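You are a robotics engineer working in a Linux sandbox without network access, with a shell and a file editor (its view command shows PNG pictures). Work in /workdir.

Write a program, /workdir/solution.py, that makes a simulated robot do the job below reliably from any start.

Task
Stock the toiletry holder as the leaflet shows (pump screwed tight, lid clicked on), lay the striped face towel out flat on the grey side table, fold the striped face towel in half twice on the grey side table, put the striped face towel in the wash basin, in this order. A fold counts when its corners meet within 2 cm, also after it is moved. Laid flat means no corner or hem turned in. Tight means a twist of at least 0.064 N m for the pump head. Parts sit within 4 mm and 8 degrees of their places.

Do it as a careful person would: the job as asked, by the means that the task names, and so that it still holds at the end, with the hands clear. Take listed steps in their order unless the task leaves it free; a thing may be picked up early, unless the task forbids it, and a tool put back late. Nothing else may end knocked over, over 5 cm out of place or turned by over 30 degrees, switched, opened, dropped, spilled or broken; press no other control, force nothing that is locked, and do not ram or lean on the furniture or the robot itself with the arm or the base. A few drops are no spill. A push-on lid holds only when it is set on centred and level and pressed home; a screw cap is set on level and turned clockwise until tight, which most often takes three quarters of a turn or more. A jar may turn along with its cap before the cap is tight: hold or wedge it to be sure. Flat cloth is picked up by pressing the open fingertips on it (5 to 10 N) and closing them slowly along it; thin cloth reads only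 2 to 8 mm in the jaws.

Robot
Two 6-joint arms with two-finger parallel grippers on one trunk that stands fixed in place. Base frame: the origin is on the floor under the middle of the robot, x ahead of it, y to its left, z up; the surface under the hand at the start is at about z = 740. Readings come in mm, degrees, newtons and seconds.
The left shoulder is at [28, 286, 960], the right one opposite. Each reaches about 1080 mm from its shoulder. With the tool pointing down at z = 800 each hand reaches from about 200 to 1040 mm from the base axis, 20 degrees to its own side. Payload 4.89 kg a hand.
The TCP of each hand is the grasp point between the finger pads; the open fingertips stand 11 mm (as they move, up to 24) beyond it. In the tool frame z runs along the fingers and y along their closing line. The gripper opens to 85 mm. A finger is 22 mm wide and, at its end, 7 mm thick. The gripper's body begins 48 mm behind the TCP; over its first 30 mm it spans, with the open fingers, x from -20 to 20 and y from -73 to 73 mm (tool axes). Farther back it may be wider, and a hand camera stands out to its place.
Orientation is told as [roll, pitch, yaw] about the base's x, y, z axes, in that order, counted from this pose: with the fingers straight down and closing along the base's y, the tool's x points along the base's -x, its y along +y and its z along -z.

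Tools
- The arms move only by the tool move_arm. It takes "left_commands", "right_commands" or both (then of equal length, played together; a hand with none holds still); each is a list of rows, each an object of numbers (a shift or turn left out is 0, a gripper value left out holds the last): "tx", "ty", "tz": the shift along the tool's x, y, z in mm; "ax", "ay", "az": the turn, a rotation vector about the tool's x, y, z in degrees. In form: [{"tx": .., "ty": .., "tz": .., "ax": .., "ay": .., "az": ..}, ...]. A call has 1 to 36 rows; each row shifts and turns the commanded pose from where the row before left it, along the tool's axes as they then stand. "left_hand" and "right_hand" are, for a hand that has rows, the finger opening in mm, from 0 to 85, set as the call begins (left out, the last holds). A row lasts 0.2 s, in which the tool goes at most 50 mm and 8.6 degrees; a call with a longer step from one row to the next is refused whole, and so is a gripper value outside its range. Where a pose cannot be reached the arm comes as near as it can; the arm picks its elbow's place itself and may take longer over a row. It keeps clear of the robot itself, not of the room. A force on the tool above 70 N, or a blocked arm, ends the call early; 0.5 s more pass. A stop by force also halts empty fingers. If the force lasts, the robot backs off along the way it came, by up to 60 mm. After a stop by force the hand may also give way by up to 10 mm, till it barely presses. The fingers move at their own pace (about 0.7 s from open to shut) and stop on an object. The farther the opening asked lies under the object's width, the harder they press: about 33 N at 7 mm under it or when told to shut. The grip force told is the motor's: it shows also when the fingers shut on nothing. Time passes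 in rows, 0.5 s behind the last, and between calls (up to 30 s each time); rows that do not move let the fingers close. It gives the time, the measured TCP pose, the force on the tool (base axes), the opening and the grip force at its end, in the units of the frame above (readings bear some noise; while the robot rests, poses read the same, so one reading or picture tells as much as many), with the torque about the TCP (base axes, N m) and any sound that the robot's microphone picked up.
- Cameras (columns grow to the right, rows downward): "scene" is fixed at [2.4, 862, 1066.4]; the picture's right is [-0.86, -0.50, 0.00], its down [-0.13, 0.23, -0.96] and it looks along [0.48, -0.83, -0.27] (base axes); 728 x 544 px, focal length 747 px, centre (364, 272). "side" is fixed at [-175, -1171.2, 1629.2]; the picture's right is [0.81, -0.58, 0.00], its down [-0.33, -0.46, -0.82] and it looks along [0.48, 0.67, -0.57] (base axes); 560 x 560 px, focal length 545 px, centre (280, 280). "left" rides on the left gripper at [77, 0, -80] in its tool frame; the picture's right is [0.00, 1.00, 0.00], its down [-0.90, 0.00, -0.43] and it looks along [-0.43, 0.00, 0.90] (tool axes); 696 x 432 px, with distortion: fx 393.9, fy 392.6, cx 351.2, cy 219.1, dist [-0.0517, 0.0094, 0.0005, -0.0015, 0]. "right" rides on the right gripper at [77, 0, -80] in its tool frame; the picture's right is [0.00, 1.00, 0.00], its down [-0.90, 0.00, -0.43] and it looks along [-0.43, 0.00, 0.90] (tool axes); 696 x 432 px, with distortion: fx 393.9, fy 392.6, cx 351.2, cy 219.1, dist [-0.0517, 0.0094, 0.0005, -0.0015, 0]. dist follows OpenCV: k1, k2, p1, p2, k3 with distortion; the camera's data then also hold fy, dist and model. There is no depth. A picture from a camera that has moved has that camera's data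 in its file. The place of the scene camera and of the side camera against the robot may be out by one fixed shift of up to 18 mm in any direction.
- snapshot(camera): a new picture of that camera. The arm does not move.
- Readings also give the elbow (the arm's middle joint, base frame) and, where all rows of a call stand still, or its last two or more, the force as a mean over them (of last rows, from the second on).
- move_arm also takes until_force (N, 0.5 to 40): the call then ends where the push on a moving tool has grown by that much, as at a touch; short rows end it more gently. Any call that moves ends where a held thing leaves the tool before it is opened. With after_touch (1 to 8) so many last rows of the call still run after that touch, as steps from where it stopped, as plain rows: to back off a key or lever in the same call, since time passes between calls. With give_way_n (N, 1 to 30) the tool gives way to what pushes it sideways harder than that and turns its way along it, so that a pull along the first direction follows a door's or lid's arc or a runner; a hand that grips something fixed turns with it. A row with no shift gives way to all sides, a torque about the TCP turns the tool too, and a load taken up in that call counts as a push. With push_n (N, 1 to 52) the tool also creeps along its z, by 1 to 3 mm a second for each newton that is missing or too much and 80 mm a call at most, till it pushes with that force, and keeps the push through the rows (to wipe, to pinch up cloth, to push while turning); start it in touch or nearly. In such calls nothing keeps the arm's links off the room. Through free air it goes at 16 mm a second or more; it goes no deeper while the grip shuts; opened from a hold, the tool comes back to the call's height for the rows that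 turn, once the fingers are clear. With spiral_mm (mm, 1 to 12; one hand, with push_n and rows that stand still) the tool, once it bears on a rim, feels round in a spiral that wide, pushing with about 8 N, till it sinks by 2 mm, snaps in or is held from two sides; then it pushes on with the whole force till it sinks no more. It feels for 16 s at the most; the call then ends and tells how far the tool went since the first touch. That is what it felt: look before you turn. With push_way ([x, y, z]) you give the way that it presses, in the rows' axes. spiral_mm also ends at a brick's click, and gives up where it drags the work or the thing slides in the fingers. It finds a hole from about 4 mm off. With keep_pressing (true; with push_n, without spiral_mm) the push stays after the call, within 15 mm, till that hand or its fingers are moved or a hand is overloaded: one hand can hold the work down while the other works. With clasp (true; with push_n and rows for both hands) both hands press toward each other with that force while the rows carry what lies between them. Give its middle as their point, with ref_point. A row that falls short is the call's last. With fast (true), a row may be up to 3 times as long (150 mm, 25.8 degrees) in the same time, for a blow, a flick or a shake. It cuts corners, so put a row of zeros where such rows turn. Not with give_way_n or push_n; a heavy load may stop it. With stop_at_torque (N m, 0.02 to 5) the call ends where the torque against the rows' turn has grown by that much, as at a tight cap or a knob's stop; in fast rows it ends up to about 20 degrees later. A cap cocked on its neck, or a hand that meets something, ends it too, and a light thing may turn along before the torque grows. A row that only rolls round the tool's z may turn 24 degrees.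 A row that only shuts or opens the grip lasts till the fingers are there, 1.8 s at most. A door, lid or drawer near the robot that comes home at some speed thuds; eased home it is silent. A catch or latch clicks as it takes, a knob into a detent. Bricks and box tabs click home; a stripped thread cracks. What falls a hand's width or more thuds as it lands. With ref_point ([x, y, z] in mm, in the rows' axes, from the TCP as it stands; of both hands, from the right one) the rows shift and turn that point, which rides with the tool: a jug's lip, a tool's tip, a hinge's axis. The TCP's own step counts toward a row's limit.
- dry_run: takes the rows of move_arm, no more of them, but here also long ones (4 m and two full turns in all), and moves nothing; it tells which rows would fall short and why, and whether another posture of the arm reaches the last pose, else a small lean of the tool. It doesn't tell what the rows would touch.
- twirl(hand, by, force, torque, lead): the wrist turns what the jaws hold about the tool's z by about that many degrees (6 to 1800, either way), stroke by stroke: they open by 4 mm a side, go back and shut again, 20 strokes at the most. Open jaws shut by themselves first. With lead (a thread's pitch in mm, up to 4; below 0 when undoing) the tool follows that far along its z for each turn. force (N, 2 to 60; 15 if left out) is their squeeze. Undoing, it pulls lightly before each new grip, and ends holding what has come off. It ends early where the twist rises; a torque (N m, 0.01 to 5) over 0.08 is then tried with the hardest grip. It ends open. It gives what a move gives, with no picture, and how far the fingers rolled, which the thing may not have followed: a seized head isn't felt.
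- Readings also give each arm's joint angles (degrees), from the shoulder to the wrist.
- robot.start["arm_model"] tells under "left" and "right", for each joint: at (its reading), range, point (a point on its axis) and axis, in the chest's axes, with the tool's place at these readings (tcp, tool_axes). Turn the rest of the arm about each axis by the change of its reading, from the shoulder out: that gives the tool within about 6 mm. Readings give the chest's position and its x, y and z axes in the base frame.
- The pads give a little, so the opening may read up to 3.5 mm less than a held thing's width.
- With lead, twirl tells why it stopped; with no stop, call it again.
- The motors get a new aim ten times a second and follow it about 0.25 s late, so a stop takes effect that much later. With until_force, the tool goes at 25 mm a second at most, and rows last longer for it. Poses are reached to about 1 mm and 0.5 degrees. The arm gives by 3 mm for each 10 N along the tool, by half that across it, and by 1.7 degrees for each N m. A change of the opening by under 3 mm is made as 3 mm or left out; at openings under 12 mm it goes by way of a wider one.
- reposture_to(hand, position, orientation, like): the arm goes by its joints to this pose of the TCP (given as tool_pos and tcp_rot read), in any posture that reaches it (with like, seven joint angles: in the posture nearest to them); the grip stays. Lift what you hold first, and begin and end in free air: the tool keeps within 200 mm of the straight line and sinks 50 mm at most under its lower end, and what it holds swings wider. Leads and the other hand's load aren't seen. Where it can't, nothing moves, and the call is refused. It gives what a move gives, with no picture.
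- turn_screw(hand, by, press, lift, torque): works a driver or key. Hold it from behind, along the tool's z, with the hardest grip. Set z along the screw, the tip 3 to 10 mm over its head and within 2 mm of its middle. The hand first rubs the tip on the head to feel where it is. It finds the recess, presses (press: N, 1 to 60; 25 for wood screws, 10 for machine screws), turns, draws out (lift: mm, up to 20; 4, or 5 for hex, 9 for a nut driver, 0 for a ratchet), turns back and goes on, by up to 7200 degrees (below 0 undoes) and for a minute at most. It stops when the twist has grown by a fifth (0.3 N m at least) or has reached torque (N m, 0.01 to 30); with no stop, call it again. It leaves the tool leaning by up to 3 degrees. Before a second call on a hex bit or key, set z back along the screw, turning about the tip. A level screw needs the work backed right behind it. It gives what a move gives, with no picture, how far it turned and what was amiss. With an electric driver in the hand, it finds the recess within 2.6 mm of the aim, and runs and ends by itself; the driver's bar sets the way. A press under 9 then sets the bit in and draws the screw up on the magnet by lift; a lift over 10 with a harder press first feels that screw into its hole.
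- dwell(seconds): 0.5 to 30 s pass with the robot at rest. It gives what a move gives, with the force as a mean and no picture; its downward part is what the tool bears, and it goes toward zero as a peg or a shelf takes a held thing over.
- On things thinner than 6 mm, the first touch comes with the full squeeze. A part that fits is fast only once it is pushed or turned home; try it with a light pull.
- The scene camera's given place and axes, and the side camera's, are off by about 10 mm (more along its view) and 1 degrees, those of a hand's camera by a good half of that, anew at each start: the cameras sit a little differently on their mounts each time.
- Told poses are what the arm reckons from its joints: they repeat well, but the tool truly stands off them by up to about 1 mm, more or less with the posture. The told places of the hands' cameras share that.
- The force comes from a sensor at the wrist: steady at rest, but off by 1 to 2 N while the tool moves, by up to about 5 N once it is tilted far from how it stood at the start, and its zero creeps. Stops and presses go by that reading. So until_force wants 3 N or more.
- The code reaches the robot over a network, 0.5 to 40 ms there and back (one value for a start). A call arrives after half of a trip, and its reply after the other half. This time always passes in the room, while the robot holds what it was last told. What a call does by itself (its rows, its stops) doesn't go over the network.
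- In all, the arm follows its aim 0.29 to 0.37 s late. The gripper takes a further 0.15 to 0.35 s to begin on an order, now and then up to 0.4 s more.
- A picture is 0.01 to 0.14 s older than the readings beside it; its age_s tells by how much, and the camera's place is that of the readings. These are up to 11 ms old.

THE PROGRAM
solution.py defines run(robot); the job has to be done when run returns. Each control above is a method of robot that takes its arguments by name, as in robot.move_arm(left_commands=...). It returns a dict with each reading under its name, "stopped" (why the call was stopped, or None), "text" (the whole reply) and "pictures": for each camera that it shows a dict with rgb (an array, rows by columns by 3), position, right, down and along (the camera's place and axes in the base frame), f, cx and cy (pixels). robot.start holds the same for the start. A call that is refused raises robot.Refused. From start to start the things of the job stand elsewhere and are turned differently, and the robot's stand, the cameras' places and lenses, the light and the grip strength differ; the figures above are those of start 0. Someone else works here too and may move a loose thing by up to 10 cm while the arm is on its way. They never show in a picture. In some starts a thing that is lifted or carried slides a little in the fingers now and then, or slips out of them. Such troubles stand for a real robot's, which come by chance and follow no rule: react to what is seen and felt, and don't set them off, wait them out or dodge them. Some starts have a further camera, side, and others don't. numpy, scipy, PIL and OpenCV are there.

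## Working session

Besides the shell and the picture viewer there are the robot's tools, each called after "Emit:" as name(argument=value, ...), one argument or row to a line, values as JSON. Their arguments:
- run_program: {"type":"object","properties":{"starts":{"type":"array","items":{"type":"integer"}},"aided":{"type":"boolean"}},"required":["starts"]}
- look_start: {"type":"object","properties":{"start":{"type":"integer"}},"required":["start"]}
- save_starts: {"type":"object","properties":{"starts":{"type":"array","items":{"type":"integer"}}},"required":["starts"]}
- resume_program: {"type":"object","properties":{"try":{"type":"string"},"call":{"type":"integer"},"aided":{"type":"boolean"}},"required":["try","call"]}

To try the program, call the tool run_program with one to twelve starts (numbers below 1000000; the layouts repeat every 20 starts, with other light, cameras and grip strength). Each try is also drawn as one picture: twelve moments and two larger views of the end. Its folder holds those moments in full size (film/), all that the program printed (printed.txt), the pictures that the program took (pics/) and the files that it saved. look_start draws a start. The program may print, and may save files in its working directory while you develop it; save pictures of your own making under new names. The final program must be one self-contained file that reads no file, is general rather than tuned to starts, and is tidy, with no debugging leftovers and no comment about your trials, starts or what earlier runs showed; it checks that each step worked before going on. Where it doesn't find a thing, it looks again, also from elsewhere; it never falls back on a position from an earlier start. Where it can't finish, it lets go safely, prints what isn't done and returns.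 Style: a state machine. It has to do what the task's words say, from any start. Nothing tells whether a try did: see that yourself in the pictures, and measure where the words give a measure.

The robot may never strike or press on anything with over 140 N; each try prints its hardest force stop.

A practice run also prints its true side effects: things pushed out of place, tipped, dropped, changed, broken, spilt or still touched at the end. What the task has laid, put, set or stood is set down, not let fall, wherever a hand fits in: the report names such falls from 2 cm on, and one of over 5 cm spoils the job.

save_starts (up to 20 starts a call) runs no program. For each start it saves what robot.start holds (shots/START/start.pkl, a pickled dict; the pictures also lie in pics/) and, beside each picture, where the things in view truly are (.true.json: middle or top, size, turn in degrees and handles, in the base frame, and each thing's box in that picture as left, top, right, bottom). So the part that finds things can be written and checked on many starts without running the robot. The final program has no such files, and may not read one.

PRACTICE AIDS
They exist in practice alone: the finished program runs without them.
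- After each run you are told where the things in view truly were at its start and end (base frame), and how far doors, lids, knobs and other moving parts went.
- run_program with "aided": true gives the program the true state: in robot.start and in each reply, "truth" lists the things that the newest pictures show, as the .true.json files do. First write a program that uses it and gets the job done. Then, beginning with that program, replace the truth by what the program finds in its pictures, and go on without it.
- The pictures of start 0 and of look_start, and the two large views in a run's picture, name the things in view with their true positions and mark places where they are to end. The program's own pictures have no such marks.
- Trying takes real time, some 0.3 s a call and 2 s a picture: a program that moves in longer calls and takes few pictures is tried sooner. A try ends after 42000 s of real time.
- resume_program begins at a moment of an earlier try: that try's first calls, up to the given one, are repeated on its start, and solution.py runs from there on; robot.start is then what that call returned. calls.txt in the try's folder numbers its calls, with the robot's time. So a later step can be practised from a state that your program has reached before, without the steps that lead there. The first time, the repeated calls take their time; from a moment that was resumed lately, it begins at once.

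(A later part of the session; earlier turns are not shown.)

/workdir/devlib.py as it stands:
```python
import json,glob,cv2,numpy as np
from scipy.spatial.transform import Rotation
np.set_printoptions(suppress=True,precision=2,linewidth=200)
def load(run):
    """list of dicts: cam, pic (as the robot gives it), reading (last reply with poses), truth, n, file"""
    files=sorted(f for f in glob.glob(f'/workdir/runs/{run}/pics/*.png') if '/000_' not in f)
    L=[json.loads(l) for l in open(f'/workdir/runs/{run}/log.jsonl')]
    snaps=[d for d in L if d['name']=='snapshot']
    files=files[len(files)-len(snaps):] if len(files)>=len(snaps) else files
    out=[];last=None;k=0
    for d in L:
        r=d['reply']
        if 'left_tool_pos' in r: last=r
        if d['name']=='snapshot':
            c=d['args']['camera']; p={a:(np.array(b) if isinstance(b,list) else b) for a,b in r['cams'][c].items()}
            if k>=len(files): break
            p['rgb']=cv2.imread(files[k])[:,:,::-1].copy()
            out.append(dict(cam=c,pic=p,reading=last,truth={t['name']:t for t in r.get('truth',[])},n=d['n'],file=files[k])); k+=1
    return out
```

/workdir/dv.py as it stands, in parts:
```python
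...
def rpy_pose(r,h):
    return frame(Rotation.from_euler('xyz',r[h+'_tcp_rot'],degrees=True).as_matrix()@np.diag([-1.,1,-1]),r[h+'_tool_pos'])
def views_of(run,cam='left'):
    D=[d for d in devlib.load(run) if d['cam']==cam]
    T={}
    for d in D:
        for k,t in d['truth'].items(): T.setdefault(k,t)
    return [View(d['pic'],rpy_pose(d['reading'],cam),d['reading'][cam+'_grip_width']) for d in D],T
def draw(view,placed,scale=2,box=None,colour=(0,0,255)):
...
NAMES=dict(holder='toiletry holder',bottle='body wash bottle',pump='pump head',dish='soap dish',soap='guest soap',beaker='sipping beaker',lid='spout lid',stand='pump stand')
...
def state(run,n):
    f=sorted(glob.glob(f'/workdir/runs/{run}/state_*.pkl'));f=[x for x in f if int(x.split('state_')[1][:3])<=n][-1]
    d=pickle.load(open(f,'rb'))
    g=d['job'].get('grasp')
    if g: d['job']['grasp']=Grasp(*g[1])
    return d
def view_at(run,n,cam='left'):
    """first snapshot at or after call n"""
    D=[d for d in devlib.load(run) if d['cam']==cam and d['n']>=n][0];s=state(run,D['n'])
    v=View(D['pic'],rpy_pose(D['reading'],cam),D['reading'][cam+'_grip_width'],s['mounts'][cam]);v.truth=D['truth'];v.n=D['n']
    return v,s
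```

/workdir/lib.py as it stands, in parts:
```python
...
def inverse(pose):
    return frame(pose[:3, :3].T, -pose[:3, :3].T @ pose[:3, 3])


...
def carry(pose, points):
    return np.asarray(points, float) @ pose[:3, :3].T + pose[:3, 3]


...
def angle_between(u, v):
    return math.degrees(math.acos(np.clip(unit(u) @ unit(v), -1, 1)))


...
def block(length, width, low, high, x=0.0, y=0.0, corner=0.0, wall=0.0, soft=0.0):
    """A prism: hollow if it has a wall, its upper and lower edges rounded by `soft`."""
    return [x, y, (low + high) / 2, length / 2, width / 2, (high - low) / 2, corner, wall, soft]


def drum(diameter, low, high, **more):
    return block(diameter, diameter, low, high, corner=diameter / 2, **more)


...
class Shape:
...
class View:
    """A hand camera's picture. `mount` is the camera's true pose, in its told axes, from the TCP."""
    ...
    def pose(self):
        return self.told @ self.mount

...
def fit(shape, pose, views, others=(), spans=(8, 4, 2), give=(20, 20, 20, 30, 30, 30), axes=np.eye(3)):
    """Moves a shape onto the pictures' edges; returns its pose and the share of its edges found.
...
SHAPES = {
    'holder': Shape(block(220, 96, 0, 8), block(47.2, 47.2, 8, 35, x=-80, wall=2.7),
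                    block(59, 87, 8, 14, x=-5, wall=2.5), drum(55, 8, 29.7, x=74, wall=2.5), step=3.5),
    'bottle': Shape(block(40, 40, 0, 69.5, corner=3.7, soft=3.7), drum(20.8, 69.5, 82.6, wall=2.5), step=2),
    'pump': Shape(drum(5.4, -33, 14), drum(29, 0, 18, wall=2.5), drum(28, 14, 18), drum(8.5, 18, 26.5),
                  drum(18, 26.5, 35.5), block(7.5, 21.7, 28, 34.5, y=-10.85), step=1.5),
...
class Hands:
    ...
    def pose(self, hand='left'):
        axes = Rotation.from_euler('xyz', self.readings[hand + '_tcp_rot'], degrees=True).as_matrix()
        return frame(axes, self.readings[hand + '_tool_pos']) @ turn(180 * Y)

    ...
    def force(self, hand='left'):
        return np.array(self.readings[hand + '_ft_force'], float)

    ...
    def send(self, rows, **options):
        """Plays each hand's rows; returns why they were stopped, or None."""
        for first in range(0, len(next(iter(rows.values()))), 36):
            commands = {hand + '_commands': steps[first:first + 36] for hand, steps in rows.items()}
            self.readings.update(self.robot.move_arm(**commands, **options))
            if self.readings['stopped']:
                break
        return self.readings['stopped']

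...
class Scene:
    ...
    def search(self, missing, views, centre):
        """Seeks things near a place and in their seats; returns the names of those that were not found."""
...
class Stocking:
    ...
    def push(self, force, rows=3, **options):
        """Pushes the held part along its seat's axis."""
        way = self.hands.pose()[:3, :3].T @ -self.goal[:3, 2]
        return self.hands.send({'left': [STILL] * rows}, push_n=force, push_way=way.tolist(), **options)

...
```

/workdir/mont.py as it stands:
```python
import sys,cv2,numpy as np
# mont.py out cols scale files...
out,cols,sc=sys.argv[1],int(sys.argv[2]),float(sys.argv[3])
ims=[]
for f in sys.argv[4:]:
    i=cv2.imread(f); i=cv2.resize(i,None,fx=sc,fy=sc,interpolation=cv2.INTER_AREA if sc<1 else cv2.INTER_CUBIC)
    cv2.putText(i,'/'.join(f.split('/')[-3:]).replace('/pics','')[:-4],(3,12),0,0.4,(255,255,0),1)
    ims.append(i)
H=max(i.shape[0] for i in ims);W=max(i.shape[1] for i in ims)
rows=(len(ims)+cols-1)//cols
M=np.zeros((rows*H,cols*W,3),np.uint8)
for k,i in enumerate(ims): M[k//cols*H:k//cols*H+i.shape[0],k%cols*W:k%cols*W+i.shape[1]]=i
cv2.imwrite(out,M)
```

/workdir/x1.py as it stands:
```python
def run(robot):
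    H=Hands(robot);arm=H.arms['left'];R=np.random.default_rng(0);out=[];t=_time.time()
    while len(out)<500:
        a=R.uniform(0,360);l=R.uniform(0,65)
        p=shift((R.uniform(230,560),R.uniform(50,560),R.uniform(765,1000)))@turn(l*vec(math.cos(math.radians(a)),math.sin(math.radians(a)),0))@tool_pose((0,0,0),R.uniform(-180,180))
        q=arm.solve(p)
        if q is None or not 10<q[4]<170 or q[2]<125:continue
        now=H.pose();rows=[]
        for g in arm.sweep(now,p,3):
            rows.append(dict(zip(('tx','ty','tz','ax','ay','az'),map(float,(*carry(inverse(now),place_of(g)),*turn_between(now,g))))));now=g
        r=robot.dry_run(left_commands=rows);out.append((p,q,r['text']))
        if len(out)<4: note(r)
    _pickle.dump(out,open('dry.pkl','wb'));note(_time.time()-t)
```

View /workdir/v/a.png

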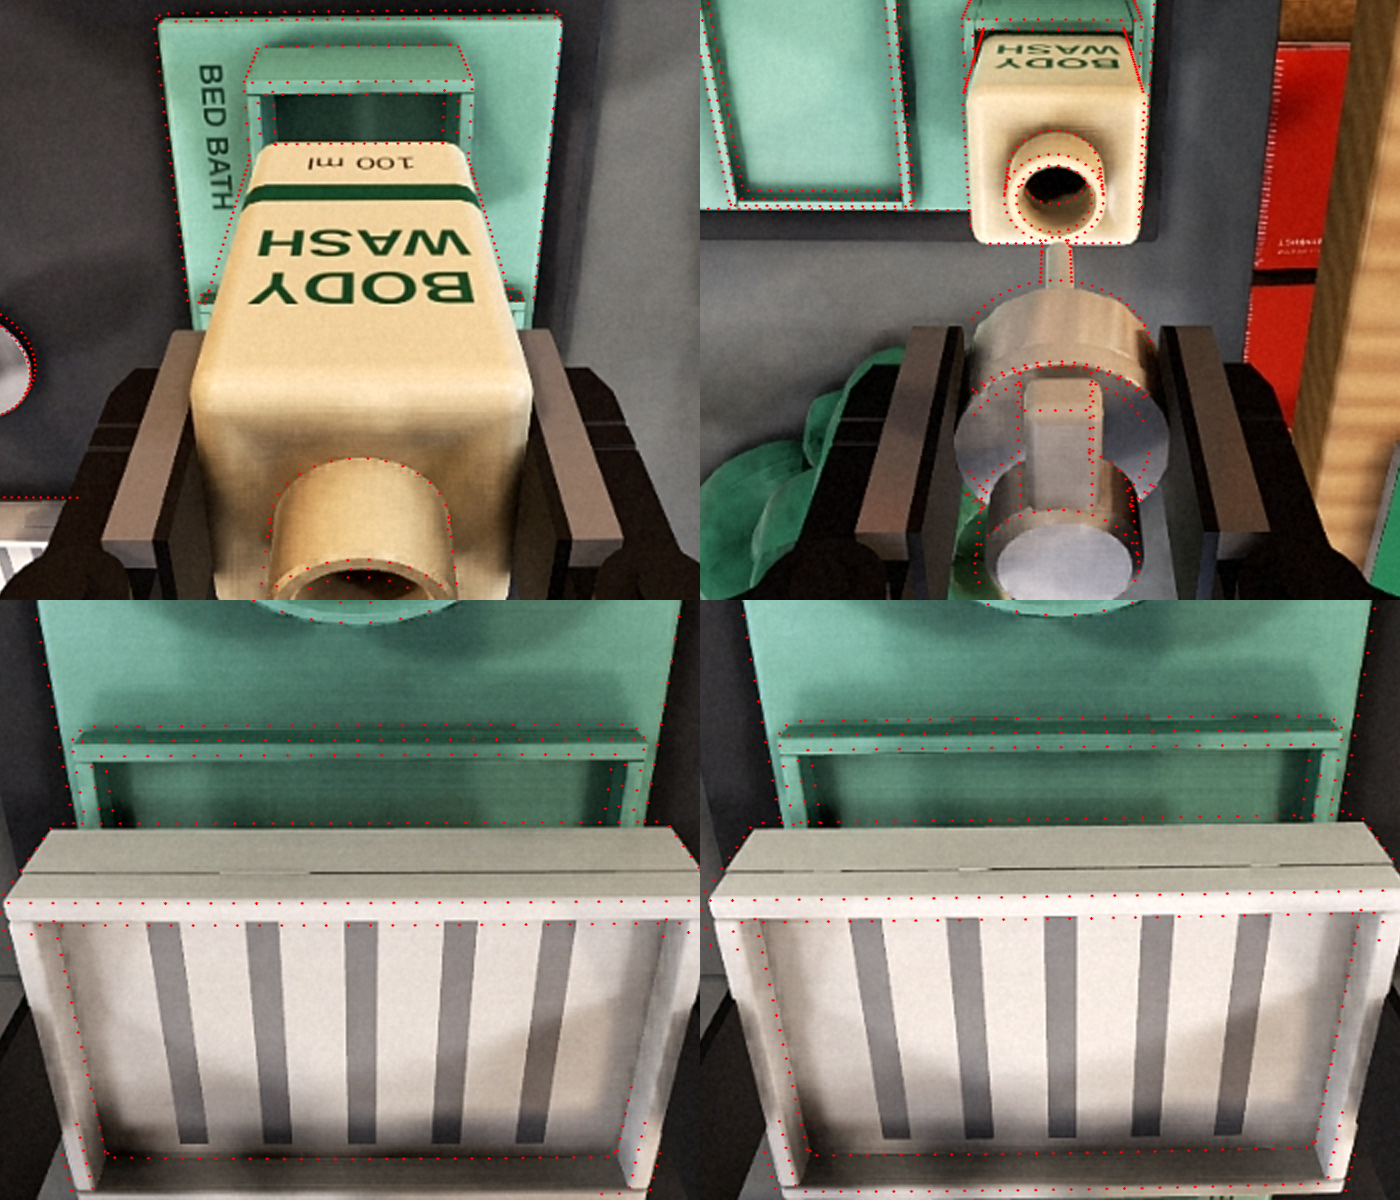

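```bash
cd /workdir; cat > lg.py <<'EOF'
import json,sys,re
# lg.py run a b : brief log of calls a..b
L=[json.loads(l) for l in open(f'/workdir/runs/{sys.argv[1]}/log.jsonl')]
for d in L[int(sys.argv[2]):int(sys.argv[3])+1]:
    r=d['reply'];a={k:(len(v) if k.endswith('commands') else v) for k,v in d['args'].items() if k!='push_way'}
    if d['name']=='snapshot':
        print(d['n'],'snap',[(t['name'][-6:],t['centre'],t.get('tilt')) for t in r.get('truth',[]) if any(k in t['name'] for k in sys.argv[4:])]);continue
    h='right' if 'right_commands' in a and 'left_commands' not in a else 'left'
    extra=[l for l in r['text'].split('\n') if not re.match(r'(time|left_|right_|chest|left joints|right joints|truth)',l)]
    print(d['n'],str(a).replace("'",'').replace('_commands',''),r[h+'_tool_pos'],r[h+'_ft_force'],r[h+'_grip_width'],' '.join(extra)[:170])
EOF
python lg.py 013_start6 173 189 lid beaker; python - <<'EOF'
import json,collections,re
for run in ('013_start6','013_start18'):
    L=[json.loads(l) for l in open(f'/workdir/runs/{run}/log.jsonl')]
    T=collections.Counter();N=collections.Counter();S=collections.Counter();last=0
    for d in L[1:]:
        k=d['name']+('P' if 'push_n' in d['args'] else '')+('U' if 'until_force' in d['args'] else '');T[k]+=d['dt'];N[k]+=1
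        if 'time' in d['reply']: S[k]+=d['reply']['time']-last;last=d['reply']['time']
    print({k:(N[k],round(T[k]),round(S[k])) for k in T})
    print([ (d['n'],l) for d in L for l in d['reply'].get('text','').split('\n') if re.search('sound|heard|click|thud',l)])
EOF
grep -v "track\|find" runs/013_start18/notes.txt | cut -c1-150; grep -v "find" runs/013_start0/notes.txt | grep -v "track [bdslp]"| cut -c1-150
```

```text
173 {left: 4} [351.2, 365.8, 824.9] [-0.1, -0.3, -0.6] 52.8 
174 {left: 11} [617.8, 297.1, 870.5] [-1.6, 0.2, -0.7] 52.8 
175 snap [('beaker', [611.0, 301.0, 790.0], 0), ('ut lid', [612.0, 302.0, 862.0], 1)]
176 {left: 1} [616.5, 295.8, 868.7] [-1.5, 0.5, -0.9] 54.0 
177 {left: 5, until_force: 5} [616.8, 295.8, 855.9] [-0.5, -0.3, -0.1] 54.5 
178 snap [('beaker', [611.0, 301.0, 790.0], 0), ('ut lid', [611.0, 301.0, 848.0], 2)]
179 {left: 1} [615.8, 296.2, 855.2] [-0.5, -0.8, 0.1] 54.5 
180 {left: 11, until_force: 4} [616.9, 296.5, 840.8] [-0.8, 0.6, 1.0] 54.5 stopped in row 10 (left hand): the force on the tool changed by as much as was asked; the commanded pose now lies on the row's line, as far along as the tool got
181 {left: 4, push_n: 12} [617.3, 296.3, 838.1] [-1.4, 0.2, 7.2] 54.5 
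182 {left: 4, push_n: 25} [617.1, 296.3, 827.5] [-1.3, -2.0, 11.6] 53.2 heard: snap
183 {left: 4, push_n: 38} [617.2, 296.5, 809.2] [-0.9, -0.3, 10.1] 53.2 
184 {left: 4, push_n: 50} [618.3, 294.8, 795.9] [-3.6, -1.9, 36.6] 53.5 
185 {left: 1} [618.5, 294.9, 796.0] [-6.1, -2.2, 35.4] 53.5 
186 {left: 1, left_hand: 65.0} [618.8, 294.7, 795.8] [0.1, -0.2, -0.3] 65.2 
187 {left: 5} [630.6, 283.8, 833.7] [0.1, 0.1, -0.4] 65.2 
188 snap [('beaker', [611.0, 301.0, 790.0], 0), ('ut lid', [611.0, 301.0, 832.0], 0)]
189 {left: 1, left_hand: 77.2} [630.6, 283.8, 833.6] [-0.4, 0.4, -0.7] 77.2 
{'move_arm': (149, 1531, 327), 'snapshot': (74, 129, 0), 'move_armU': (23, 302, 54), 'move_armP': (9, 354, 34)}
[(182, 'heard: snap')]
{'move_arm': (93, 895, 180), 'snapshot': (35, 61, 0), 'move_armU': (11, 132, 24), 'move_armP': (6, 437, 42)}
[]
== map_table None 0 0.0
mapped 328 []
== take bottle 12 13.6
plan bottle 0.1 True 40 60 0 0
  grip 38.8 26.2 [ 0.3  0.3 -0.1] [ 0.58  0.21 -0.15]
== bring bottle 18 28.6
  hold 0.21 0.43 [-0.1  1.6 -0. ] [-0.5 -0.   3.1] 38.8
  hold 0.42 0.42 [ 0. -0. -0.] [ 0. -0.  0.] 38.8
== seat bottle 24 34.2
  seat True 21.2 [-0.2 -0.2 -1.3]
  spiral -2.5 [ 0.69 -4.6  -2.55] [-2.1  0.6  9.5] time: 55.5
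left_tool_pos: [526.0, 228.9, 822.3]
left_tcp_rot: [-0.1, -2.3, -87.4]
left_ft_force: [-2.1, 0.6, 9.5]
left_mean force: [-0.13, -0.61, 5.86]
left_moment: [-0.14, 0.07, 0.0]
left_grip_width:
== let_go bottle 26 55.5
  misfit bottle [ 4.5 -2.5  0.8]
!! the bottle does not seem to sit in its seat
== recover bottle 29 59.2
== survey bottle 31 61.7
  misfit bottle [ 0.6 -0.5  0.6]
== take pump 40 70.5
shift pump 3.2 6 [422.44 354.13 760.91] 90
plan pump 11.5 False 6 26 0 0
  grip 4.8 27.8 [ 0.4 -0.6  0.2] [-0.25 -0.22  0.35]
== put_aside pump 46 82.5
!! the hand was stopped: stopped in row 5 (left hand): the held thing left the tool; the commanded pose is now the measured one
== recover pump 47 84.0
== survey pump 49 86.4
  misfit bottle [ 0.6 -0.2  0.6]
== take pump 58 96.2
shift pump 3.1 6 [422.41 354.13 760.91] 90
plan pump inf False 6 26 0 0
  grip 4.8 27.9 [ 0.7 -0.4  0.9] [0.32 0.12 0.07]
== put_aside pump 64 109.2
  hold 0.38 0.38 [-0.  -0.1  0.2] [ 0.  -0.1  0.1] 4.8
== survey pump 70 121.8
  misfit bottle [ 0.8 -0.2  0.6]
== take pump 79 131.0
plan pump 6.2 True 29 49 45 45
  grip 28.4 27.1 [-0.8  1.5 -1.3] [-0.41 -0.9   0.6 ]
== bring pump 85 141.7
  hold 0.25 0.43 [ 0.2  3.9 -0.8] [-0.6 -0.7  3. ] 28.4
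  hold 0.48 0.48 [ 0.  -0.  -0.1] [-0.  -0.1 -0. ] 28.4
== seat pump 91 151.4
  seat True -2.0 [-1.8  1.  -1. ]
  started [-1.9  1.1  1.6] [-0.34 -0.15 -0.21] None
== let_go pump 93 155.9
!! the pump does not seem to sit in its seat
== recover pump 96 158.7
== survey pump 98 161.4
  misfit bottle [0.4 0.5 0.8]
  misfit pump [ 0.6 -2.3  1.2]
== screw pump 107 173.0
  stroke 180 [-0.06 -0.21  0.92] [0.5 3.2 2.7] [0.01 0.02 0.02]
  stroke 360 [-0.24 -0.11  1.41] [-0.2  0.8  5.8] [0.02 0.14 0.03]
  stroke 541 [-0.05  0.24  3.01] [0.  0.1 3. ] [0.13 0.25 0.02]
    step -69.2 0.060000000000000005
    step -71.7 0.08
    step -74.0 0.1
    step -76.6 0.1
    step -79.2 0.12000000000000001
    step -81.6 0.12000000000000001
    step -84.0 0.12000000000000001
    step -89.7 0.060000000000000005
    step -92.1 0.22999999999999998
  tight 699 [-0.03  0.08  0.24]
== take dish 137 236.0
plan dish 1.1 True 80 85 0 0
  grip 80.0 30.5 [ 1.1 -0.5  1.2] [0.08 0.57 0.21]
== bring dish 143 243.8
  hold 0.52 0.52 [-0.   0.2  0.1] [0.1 0.4 0.3] 80.0
!! the holder is not where it was
== map_table None 0 0.0
mapped 331 []
== take bottle 12 14.2
plan bottle 0.1 True 40 60 12 0
  grip 38.3 31.3 [-0.3  0.3  0.3] [-0.16  1.04  0.24]
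== bring bottle 18 31.4
  hold 0.3 0.5 [ 0.7  1.2 -0.4] [-1.2  0.3  3. ] 38.3
  track holder 0.45 0.78 [ 1.2  0.6 -0. ]
  hold 0.49 0.49 [ 0.  0. -0.] [0.  0.1 0. ] 38.3
  track holder 0.4 0.85 [-0.1 -0.2 -0. ]
== seat bottle 24 37.7
  seat True -2.6 [ 0.5 -0.2  0.9]
== let_go bottle 25 42.5
!! the bottle does not seem to sit in its seat
== recover bottle 28 45.6
== survey bottle 30 48.2
  track holder 0.5 0.93 [-1.  -0.4  0.9]
  misfit bottle [0.3 0.1 0.8]
== take pump 39 58.3
shift pump 3.1 6 [462.51 304.13 765.47] 90
plan pump inf False 6 26 4 4
  grip 4.9 29.8 [ 0.  -0.1  0.6] [ 0.23 -0.17  0.2 ]
== put_aside pump 45 71.5
  hold 0.33 0.33 [-0.   0.   0.2] [ 0.2 -0.2  0.1] 4.9
== survey pump 51 80.3
  track holder 0.54 0.95 [-0.1 -0.1 -0.1]
  misfit bottle [0.5 0.5 0.6]
== take pump 60 90.0
plan pump 7.9 True 29 49 44 60
  grip 28.8 31.9 [0.5 0.7 1. ] [ 0.29 -0.47  0.17]
== bring pump 66 100.3
  hold 0.28 0.42 [-0.  -2.3  0.6] [-5.3 -0.4  7.1] 28.8
  track holder 0.0 0.0 False
!! the holder is not where it was
== recover pump 68 105.8
== survey pump 74 118.7
  track holder 0.52 0.93 [ 0.1  0.  -0.2]
  misfit bottle [0.2 0.7 0.5]
== take pump 83 129.4
plan pump 9.8 True 29 49 44 60
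  grip 28.8 32.3 [0.2 0.8 0.9] [0.33 0.06 0.15]
== bring pump 89 139.7
  hold 0.27 0.42 [ 0.  -8.2  0.1] [-8.1  0.6  9.5] 28.8
  track holder 0.0 0.0 False
!! the holder is not where it was
== recover pump 91 145.2
== survey pump 97 158.3
  track holder 0.52 0.94 [-0.1  0.   0. ]
  misfit bottle [0.4 0.8 1. ]
== take pump 106 169.0
shift pump 3.4 6 [455.44 306.05 765.57] -90
plan pump 11.8 False 6 26 19 19
  grip 4.9 29.4 [-0.3  0.   0.2] [0.28 0.07 0.48]
== put_aside pump 112 180.8
  hold 0.0 0.0 [0. 0. 0.] [0. 0. 0.] 4.9
!! the pump is not in the fingers as it should be
```

```bash
cd /workdir
cat dims.py | head -60; python mont.py v/a.png 3 0.66 $(python - <<'EOF'
import devlib
for run,ns in (('013_start18',(143,85,93)),('013_start0',(66,112,25)),('013_start6',(173,177,190))):
    D=devlib.load(run)
    for n in ns: print([d for d in D if d['n']>=n][0]['file'])
EOF
)
```

```text
from dv import *
import sys
M=dict(
holder=(lambda L=220,W=96,b=8,sx=-80,so=47,sw=2.5,sh=35,fx=-5,fl=59,fw=87,fwall=2.5,fh=18,rx=72.5,ro=54,rw=2.4,rh=33:Shape(block(L,W,0,b),block(so,so,b,sh,x=sx,wall=sw),block(fl,fw,b,fh,x=fx,wall=fwall),drum(ro,b,rh,x=rx,wall=rw))),
bottle=(lambda a=40,h=69,c=3,n=21,nw=2.5,top=83:Shape(block(a,a,0,h,corner=c,soft=c),drum(n,h,top,wall=nw))),
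pump=(lambda t=5.4,c=29,c1=18,s=8.5,h0=26,h1=35,hd=18,n=21.5,nw=7,n0=27,n1=33.5,t0=-33:Shape(drum(t,t0,14),drum(c,0,c1,wall=2.5),drum(c-3,14,c1),drum(s,c1,h0),drum(hd,h0,h1),block(nw,n,n0,n1,y=-n/2),step=1.5)),
dish=(lambda l=52,w=80,h=18,wall=2.5,f=6:Shape(block(l,w,0,h,wall=wall),block(l-2*wall,w-2*wall,0,f))),
soap=(lambda l=42,w=68,h=22,c=6:Shape(block(l,w,0,h,corner=c,soft=c))),
beaker=(lambda d=47,h=70,wall=2.5:Shape(drum(d,0,h,wall=wall),drum(d-2*wall,0,3))),
lid=(lambda d=55,h=12,s=14,top=30,soft=2,hole=4.5:Shape(drum(d,0,h),drum(s,h,top,soft=soft),drum(hole,top-1,top+.1),step=2)),
stand=(lambda d=41,b=4,p=17,h=50,wall=3.5:Shape(drum(d,0,b),drum(p,b,h,wall=wall),step=2)))
import inspect
B=json.load(open('ba.json'))
data={}
for s in (10,0,6,8):
    V,T=views_of(f'007_start{s}');x=np.array(B[str(s)])
    for v in V: v.mount=shift(x[3:])@turn(x[:3])
    data[s]=V[1:-3],T
def init(n,T):
    t=T[NAMES[n]];c=t['centre'];p=shift((c[0],c[1],t['foot_top_z'][0]))@turn(t['yaw']*Z)
    if n=='pump': p=p@shift((0,3.5,33))
    return p
if __name__=='__main__':
  for n in sys.argv[1:]:
    f=M[n];P={k:float(p.default) for k,p in inspect.signature(f).parameters.items()}
    sets=[]
    for s,(V,T) in data.items():
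        if T[NAMES[n]]['tilt']>5 : continue
        c=np.array(T[NAMES[n]]['centre']);V=[v for v in V if View.read(v.clear,v.project(c[None]))[0]]
        V=sorted(V,key=lambda v:norm(v.eye-c))[:12]
        sets.append([V,init(n,T),T])
    def score(P,upd=False):
        sh=f(**P);tot=0
        for e in sets:
            p,q=fit(sh,e[1],e[0],spans=(6,3,2) if upd else (2,));tot+=q
            if upd:e[1]=p
        return tot/len(sets)
    score(P,True);best=score(P);print(n,best)
    for d in (1.5,.7,.3):
        for k in P:
            for sg in (1,-1):
                for _ in range(5):
                    Q=dict(P);Q[k]+=sg*d
                    if Q[k]<=0<P[k]:break
                    q=score(Q)
                    if q>best+2e-4:best,P=q,Q
                    else:break
        score(P,True);best=score(P)
    print(n,round(best,3),{k:round(v,1) for k,v in P.items()})
    for V,p,T in sets: print('  ',place_of(p),T[NAMES[n]]['centre'],round(angle_between(p[:3,2],Z),1))
    V,p,T=sets[0];sh=f(**P)
    cv2.imwrite(f'v/d_{n}.png',grid([draw(v,[(sh,p)],2 if n=='holder' else 3,(carry(p,sh.middle),420 if n=='holder' else 210)) for v in V[:4]],2 if n=='holder' else 4))
```

View /workdir/v/a.png

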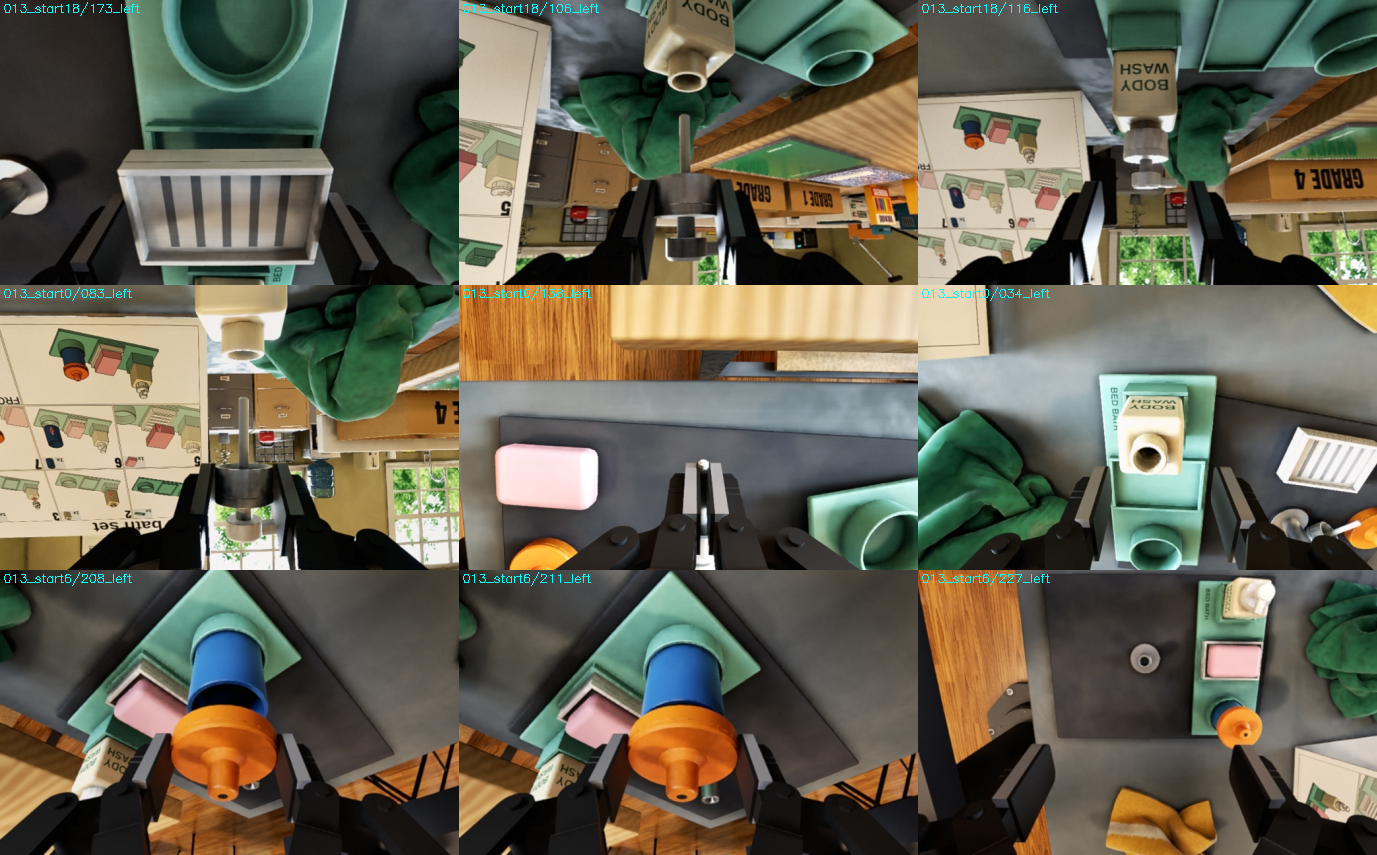

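```bash
cd /workdir; export OMP_NUM_THREADS=1 OPENBLAS_NUM_THREADS=1; cat > dims2.py <<'EOF'
from dv import *
import sys,inspect
M=dict(
bottle=(lambda a=40,h=69.5,c=3.7,n=20.8,nw=2.5,top=82.6,z0=0.01:Shape(block(a,a,z0,h,corner=c,soft=c),drum(n,h,top,wall=nw),step=2)),
pump=(lambda t=5.4,c=29,c2=28,c0=0.01,c1=18,cm=14,s=8.5,h0=26.5,h1=35.5,hd=18,n=21.7,nw=7.5,n0=28,n1=34.5,t0=-33:Shape(drum(t,t0,14),drum(c,c0,cm,wall=2.5),drum(c2,cm,c1),drum(s,c1,h0),drum(hd,h0,h1),block(nw,n,n0,n1,y=-n/2),step=1.5)),
dish=(lambda l=52,w=80,h=18,wall=3,f=12,z0=0.01:Shape(block(l,w,z0,h,wall=wall),block(l-2*wall,w-2*wall,z0,f))),
soap=(lambda l=42,w=68,h=22,c=6.5:Shape(block(l,w,0,h,corner=c,soft=c),step=2)),
beaker=(lambda d=47,h=70,wall=2.9,z0=0.01:Shape(drum(d,z0,h,wall=wall),drum(d-2*wall,0,3))),
lid=(lambda d=55,h=10.8,s=13.5,top=29.8,soft=2,hole=4.5,z0=0.01,base=20,bh=12:Shape(drum(d,z0,h),drum(base,h,bh),drum(s,h,top,soft=soft),drum(hole,top-1,top+.1),step=2)))
sets={k:[] for k in M}
for run in ('013_start10','013_start6','013_start0','013_start18'):
    D=devlib.load(run)
    for f in sorted(glob.glob(f'runs/{run}/state_*_bring.pkl')):
        n=int(f.split('state_')[1][:3]);s=state(run,n);j=s['job'];ds=[d for d in D if d['n']>n]
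        if not ds: continue
        d=ds[0];v=View(d['pic'],rpy_pose(d['reading'],'left'),d['reading']['left_grip_width'],s['mounts']['left'])
        p=v.tool@inverse(j['grasp'].tool);name=j['part'];t=d['truth'].get(NAMES[name])
        if t and len(sys.argv)<2: print(run,name,(carry(p,SHAPES[name].middle)-t['centre']).round(1),t['tilt'],round(angle_between(p[:3,2],Z),1))
        sets[name].append([v,p])
for n in sys.argv[1:]:
    f=M[n];P={k:float(p.default) for k,p in inspect.signature(f).parameters.items()}
    def score(P,spans=(4,2)):
        sh=f(**P);return np.mean([fit(sh,p,[v],(),spans,(.05,.05,.05,.1,.1,.02),v.pose[:3,:3])[1] for v,p in sets[n]])
    best=score(P);print(n,len(sets[n]),best)
    for d in (1,.5,.25):
        for k in P:
            for sg in (1,-1):
                for _ in range(4):
                    Q=dict(P);Q[k]+=sg*d
                    q=score(Q)
                    if q>best+1e-3:best,P=q,Q
                    else:break
    print(n,round(best,3),{k:round(v,2) for k,v in P.items()})
    sh=f(**P);v,p=sets[n][0];cv2.imwrite(f'v/d_{n}.png',draw(v,[(sh,fit(sh,p,[v],(),(4,2),(.05,.05,.05,.1,.1,.02),v.pose[:3,:3])[0])],1.5)[150:,270:780])
EOF
python dims2.py; (python dims2.py bottle dish soap beaker > o1.txt & python dims2.py pump lid > o2.txt; wait); cat o1.txt o2.txt; python mont.py v/a.png 3 0.9 v/d_{bottle,pump,dish,soap,beaker,lid}.png
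```

```text
013_start10 bottle [ 0.1 -0.6 -0.6] 0 0.1
013_start10 pump [ 0.5 -0.6  0.4] 0 0.3
013_start10 dish [0.4 0.9 0.2] 0 0.1
013_start10 dish [ 0.1  0.2 -0. ] 0 0.2
013_start6 bottle [ 0.8 -0.1  0.8] 0 0.3
013_start6 pump [ 0.6 -0.9  0. ] 1 1.1
013_start6 pump [ 0.4  0.3 -0.6] 1 0.8
013_start6 dish [ 1.9 -0.1  0.1] 2 0.8
013_start6 soap [ 0.8  0.6 -0.3] 1 0.2
013_start6 beaker [ 0.9 -0.9  0.7] 1 0.6
013_start6 lid [ 1.2 -0.2  0.3] 1 0.3
013_start0 bottle [ 0.9 -0.7 -1. ] 0 0.5
013_start0 pump [-0.8  0.4 -1.4] 4 5.0
013_start0 pump [-0.1 -0.5 -1.2] 3 4.9
013_start18 bottle [-0.3 -0.2  1. ] 0 0.2
013_start18 pump [-0.1  0.9  0.3] 2 0.4
013_start18 dish [-0.4 -0.  -0.3] 0 0.6
bottle 4 0.3032509821003649
bottle 0.383 {'a': 38.25, 'h': 69.5, 'c': 1.2, 'n': 20.8, 'nw': 2.75, 'top': 82.6, 'z0': -0.74}
dish 4 0.3651059697328368
dish 0.539 {'l': 52.0, 'w': 80.0, 'h': 17.0, 'wall': 3.0, 'f': 11.75, 'z0': 1.26}
soap 1 0.5485212282047341
soap 0.713 {'l': 42.25, 'w': 70.25, 'h': 22.0, 'c': 6.5}
beaker 1 0.2768964399808271
beaker 0.565 {'d': 47.75, 'h': 70.5, 'wall': 3.15, 'z0': 0.01}
pump 6 0.20632534623655052
pump 0.276 {'t': 5.4, 'c': 27.0, 'c2': 30.5, 'c0': 0.51, 'c1': 18.0, 'cm': 13.0, 's': 8.5, 'h0': 26.5, 'h1': 36.0, 'hd': 18.5, 'n': 21.7, 'nw': 7.0, 'n0': 28.5, 'n1': 34.5, 't0': -33.0}
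lid 1 0.2471205682523817
lid 0.413 {'d': 54.0, 'h': 10.8, 's': 14.5, 'top': 31.05, 'soft': 2.75, 'hole': 4.5, 'z0': 0.01, 'base': 19.0, 'bh': 13.75}
```

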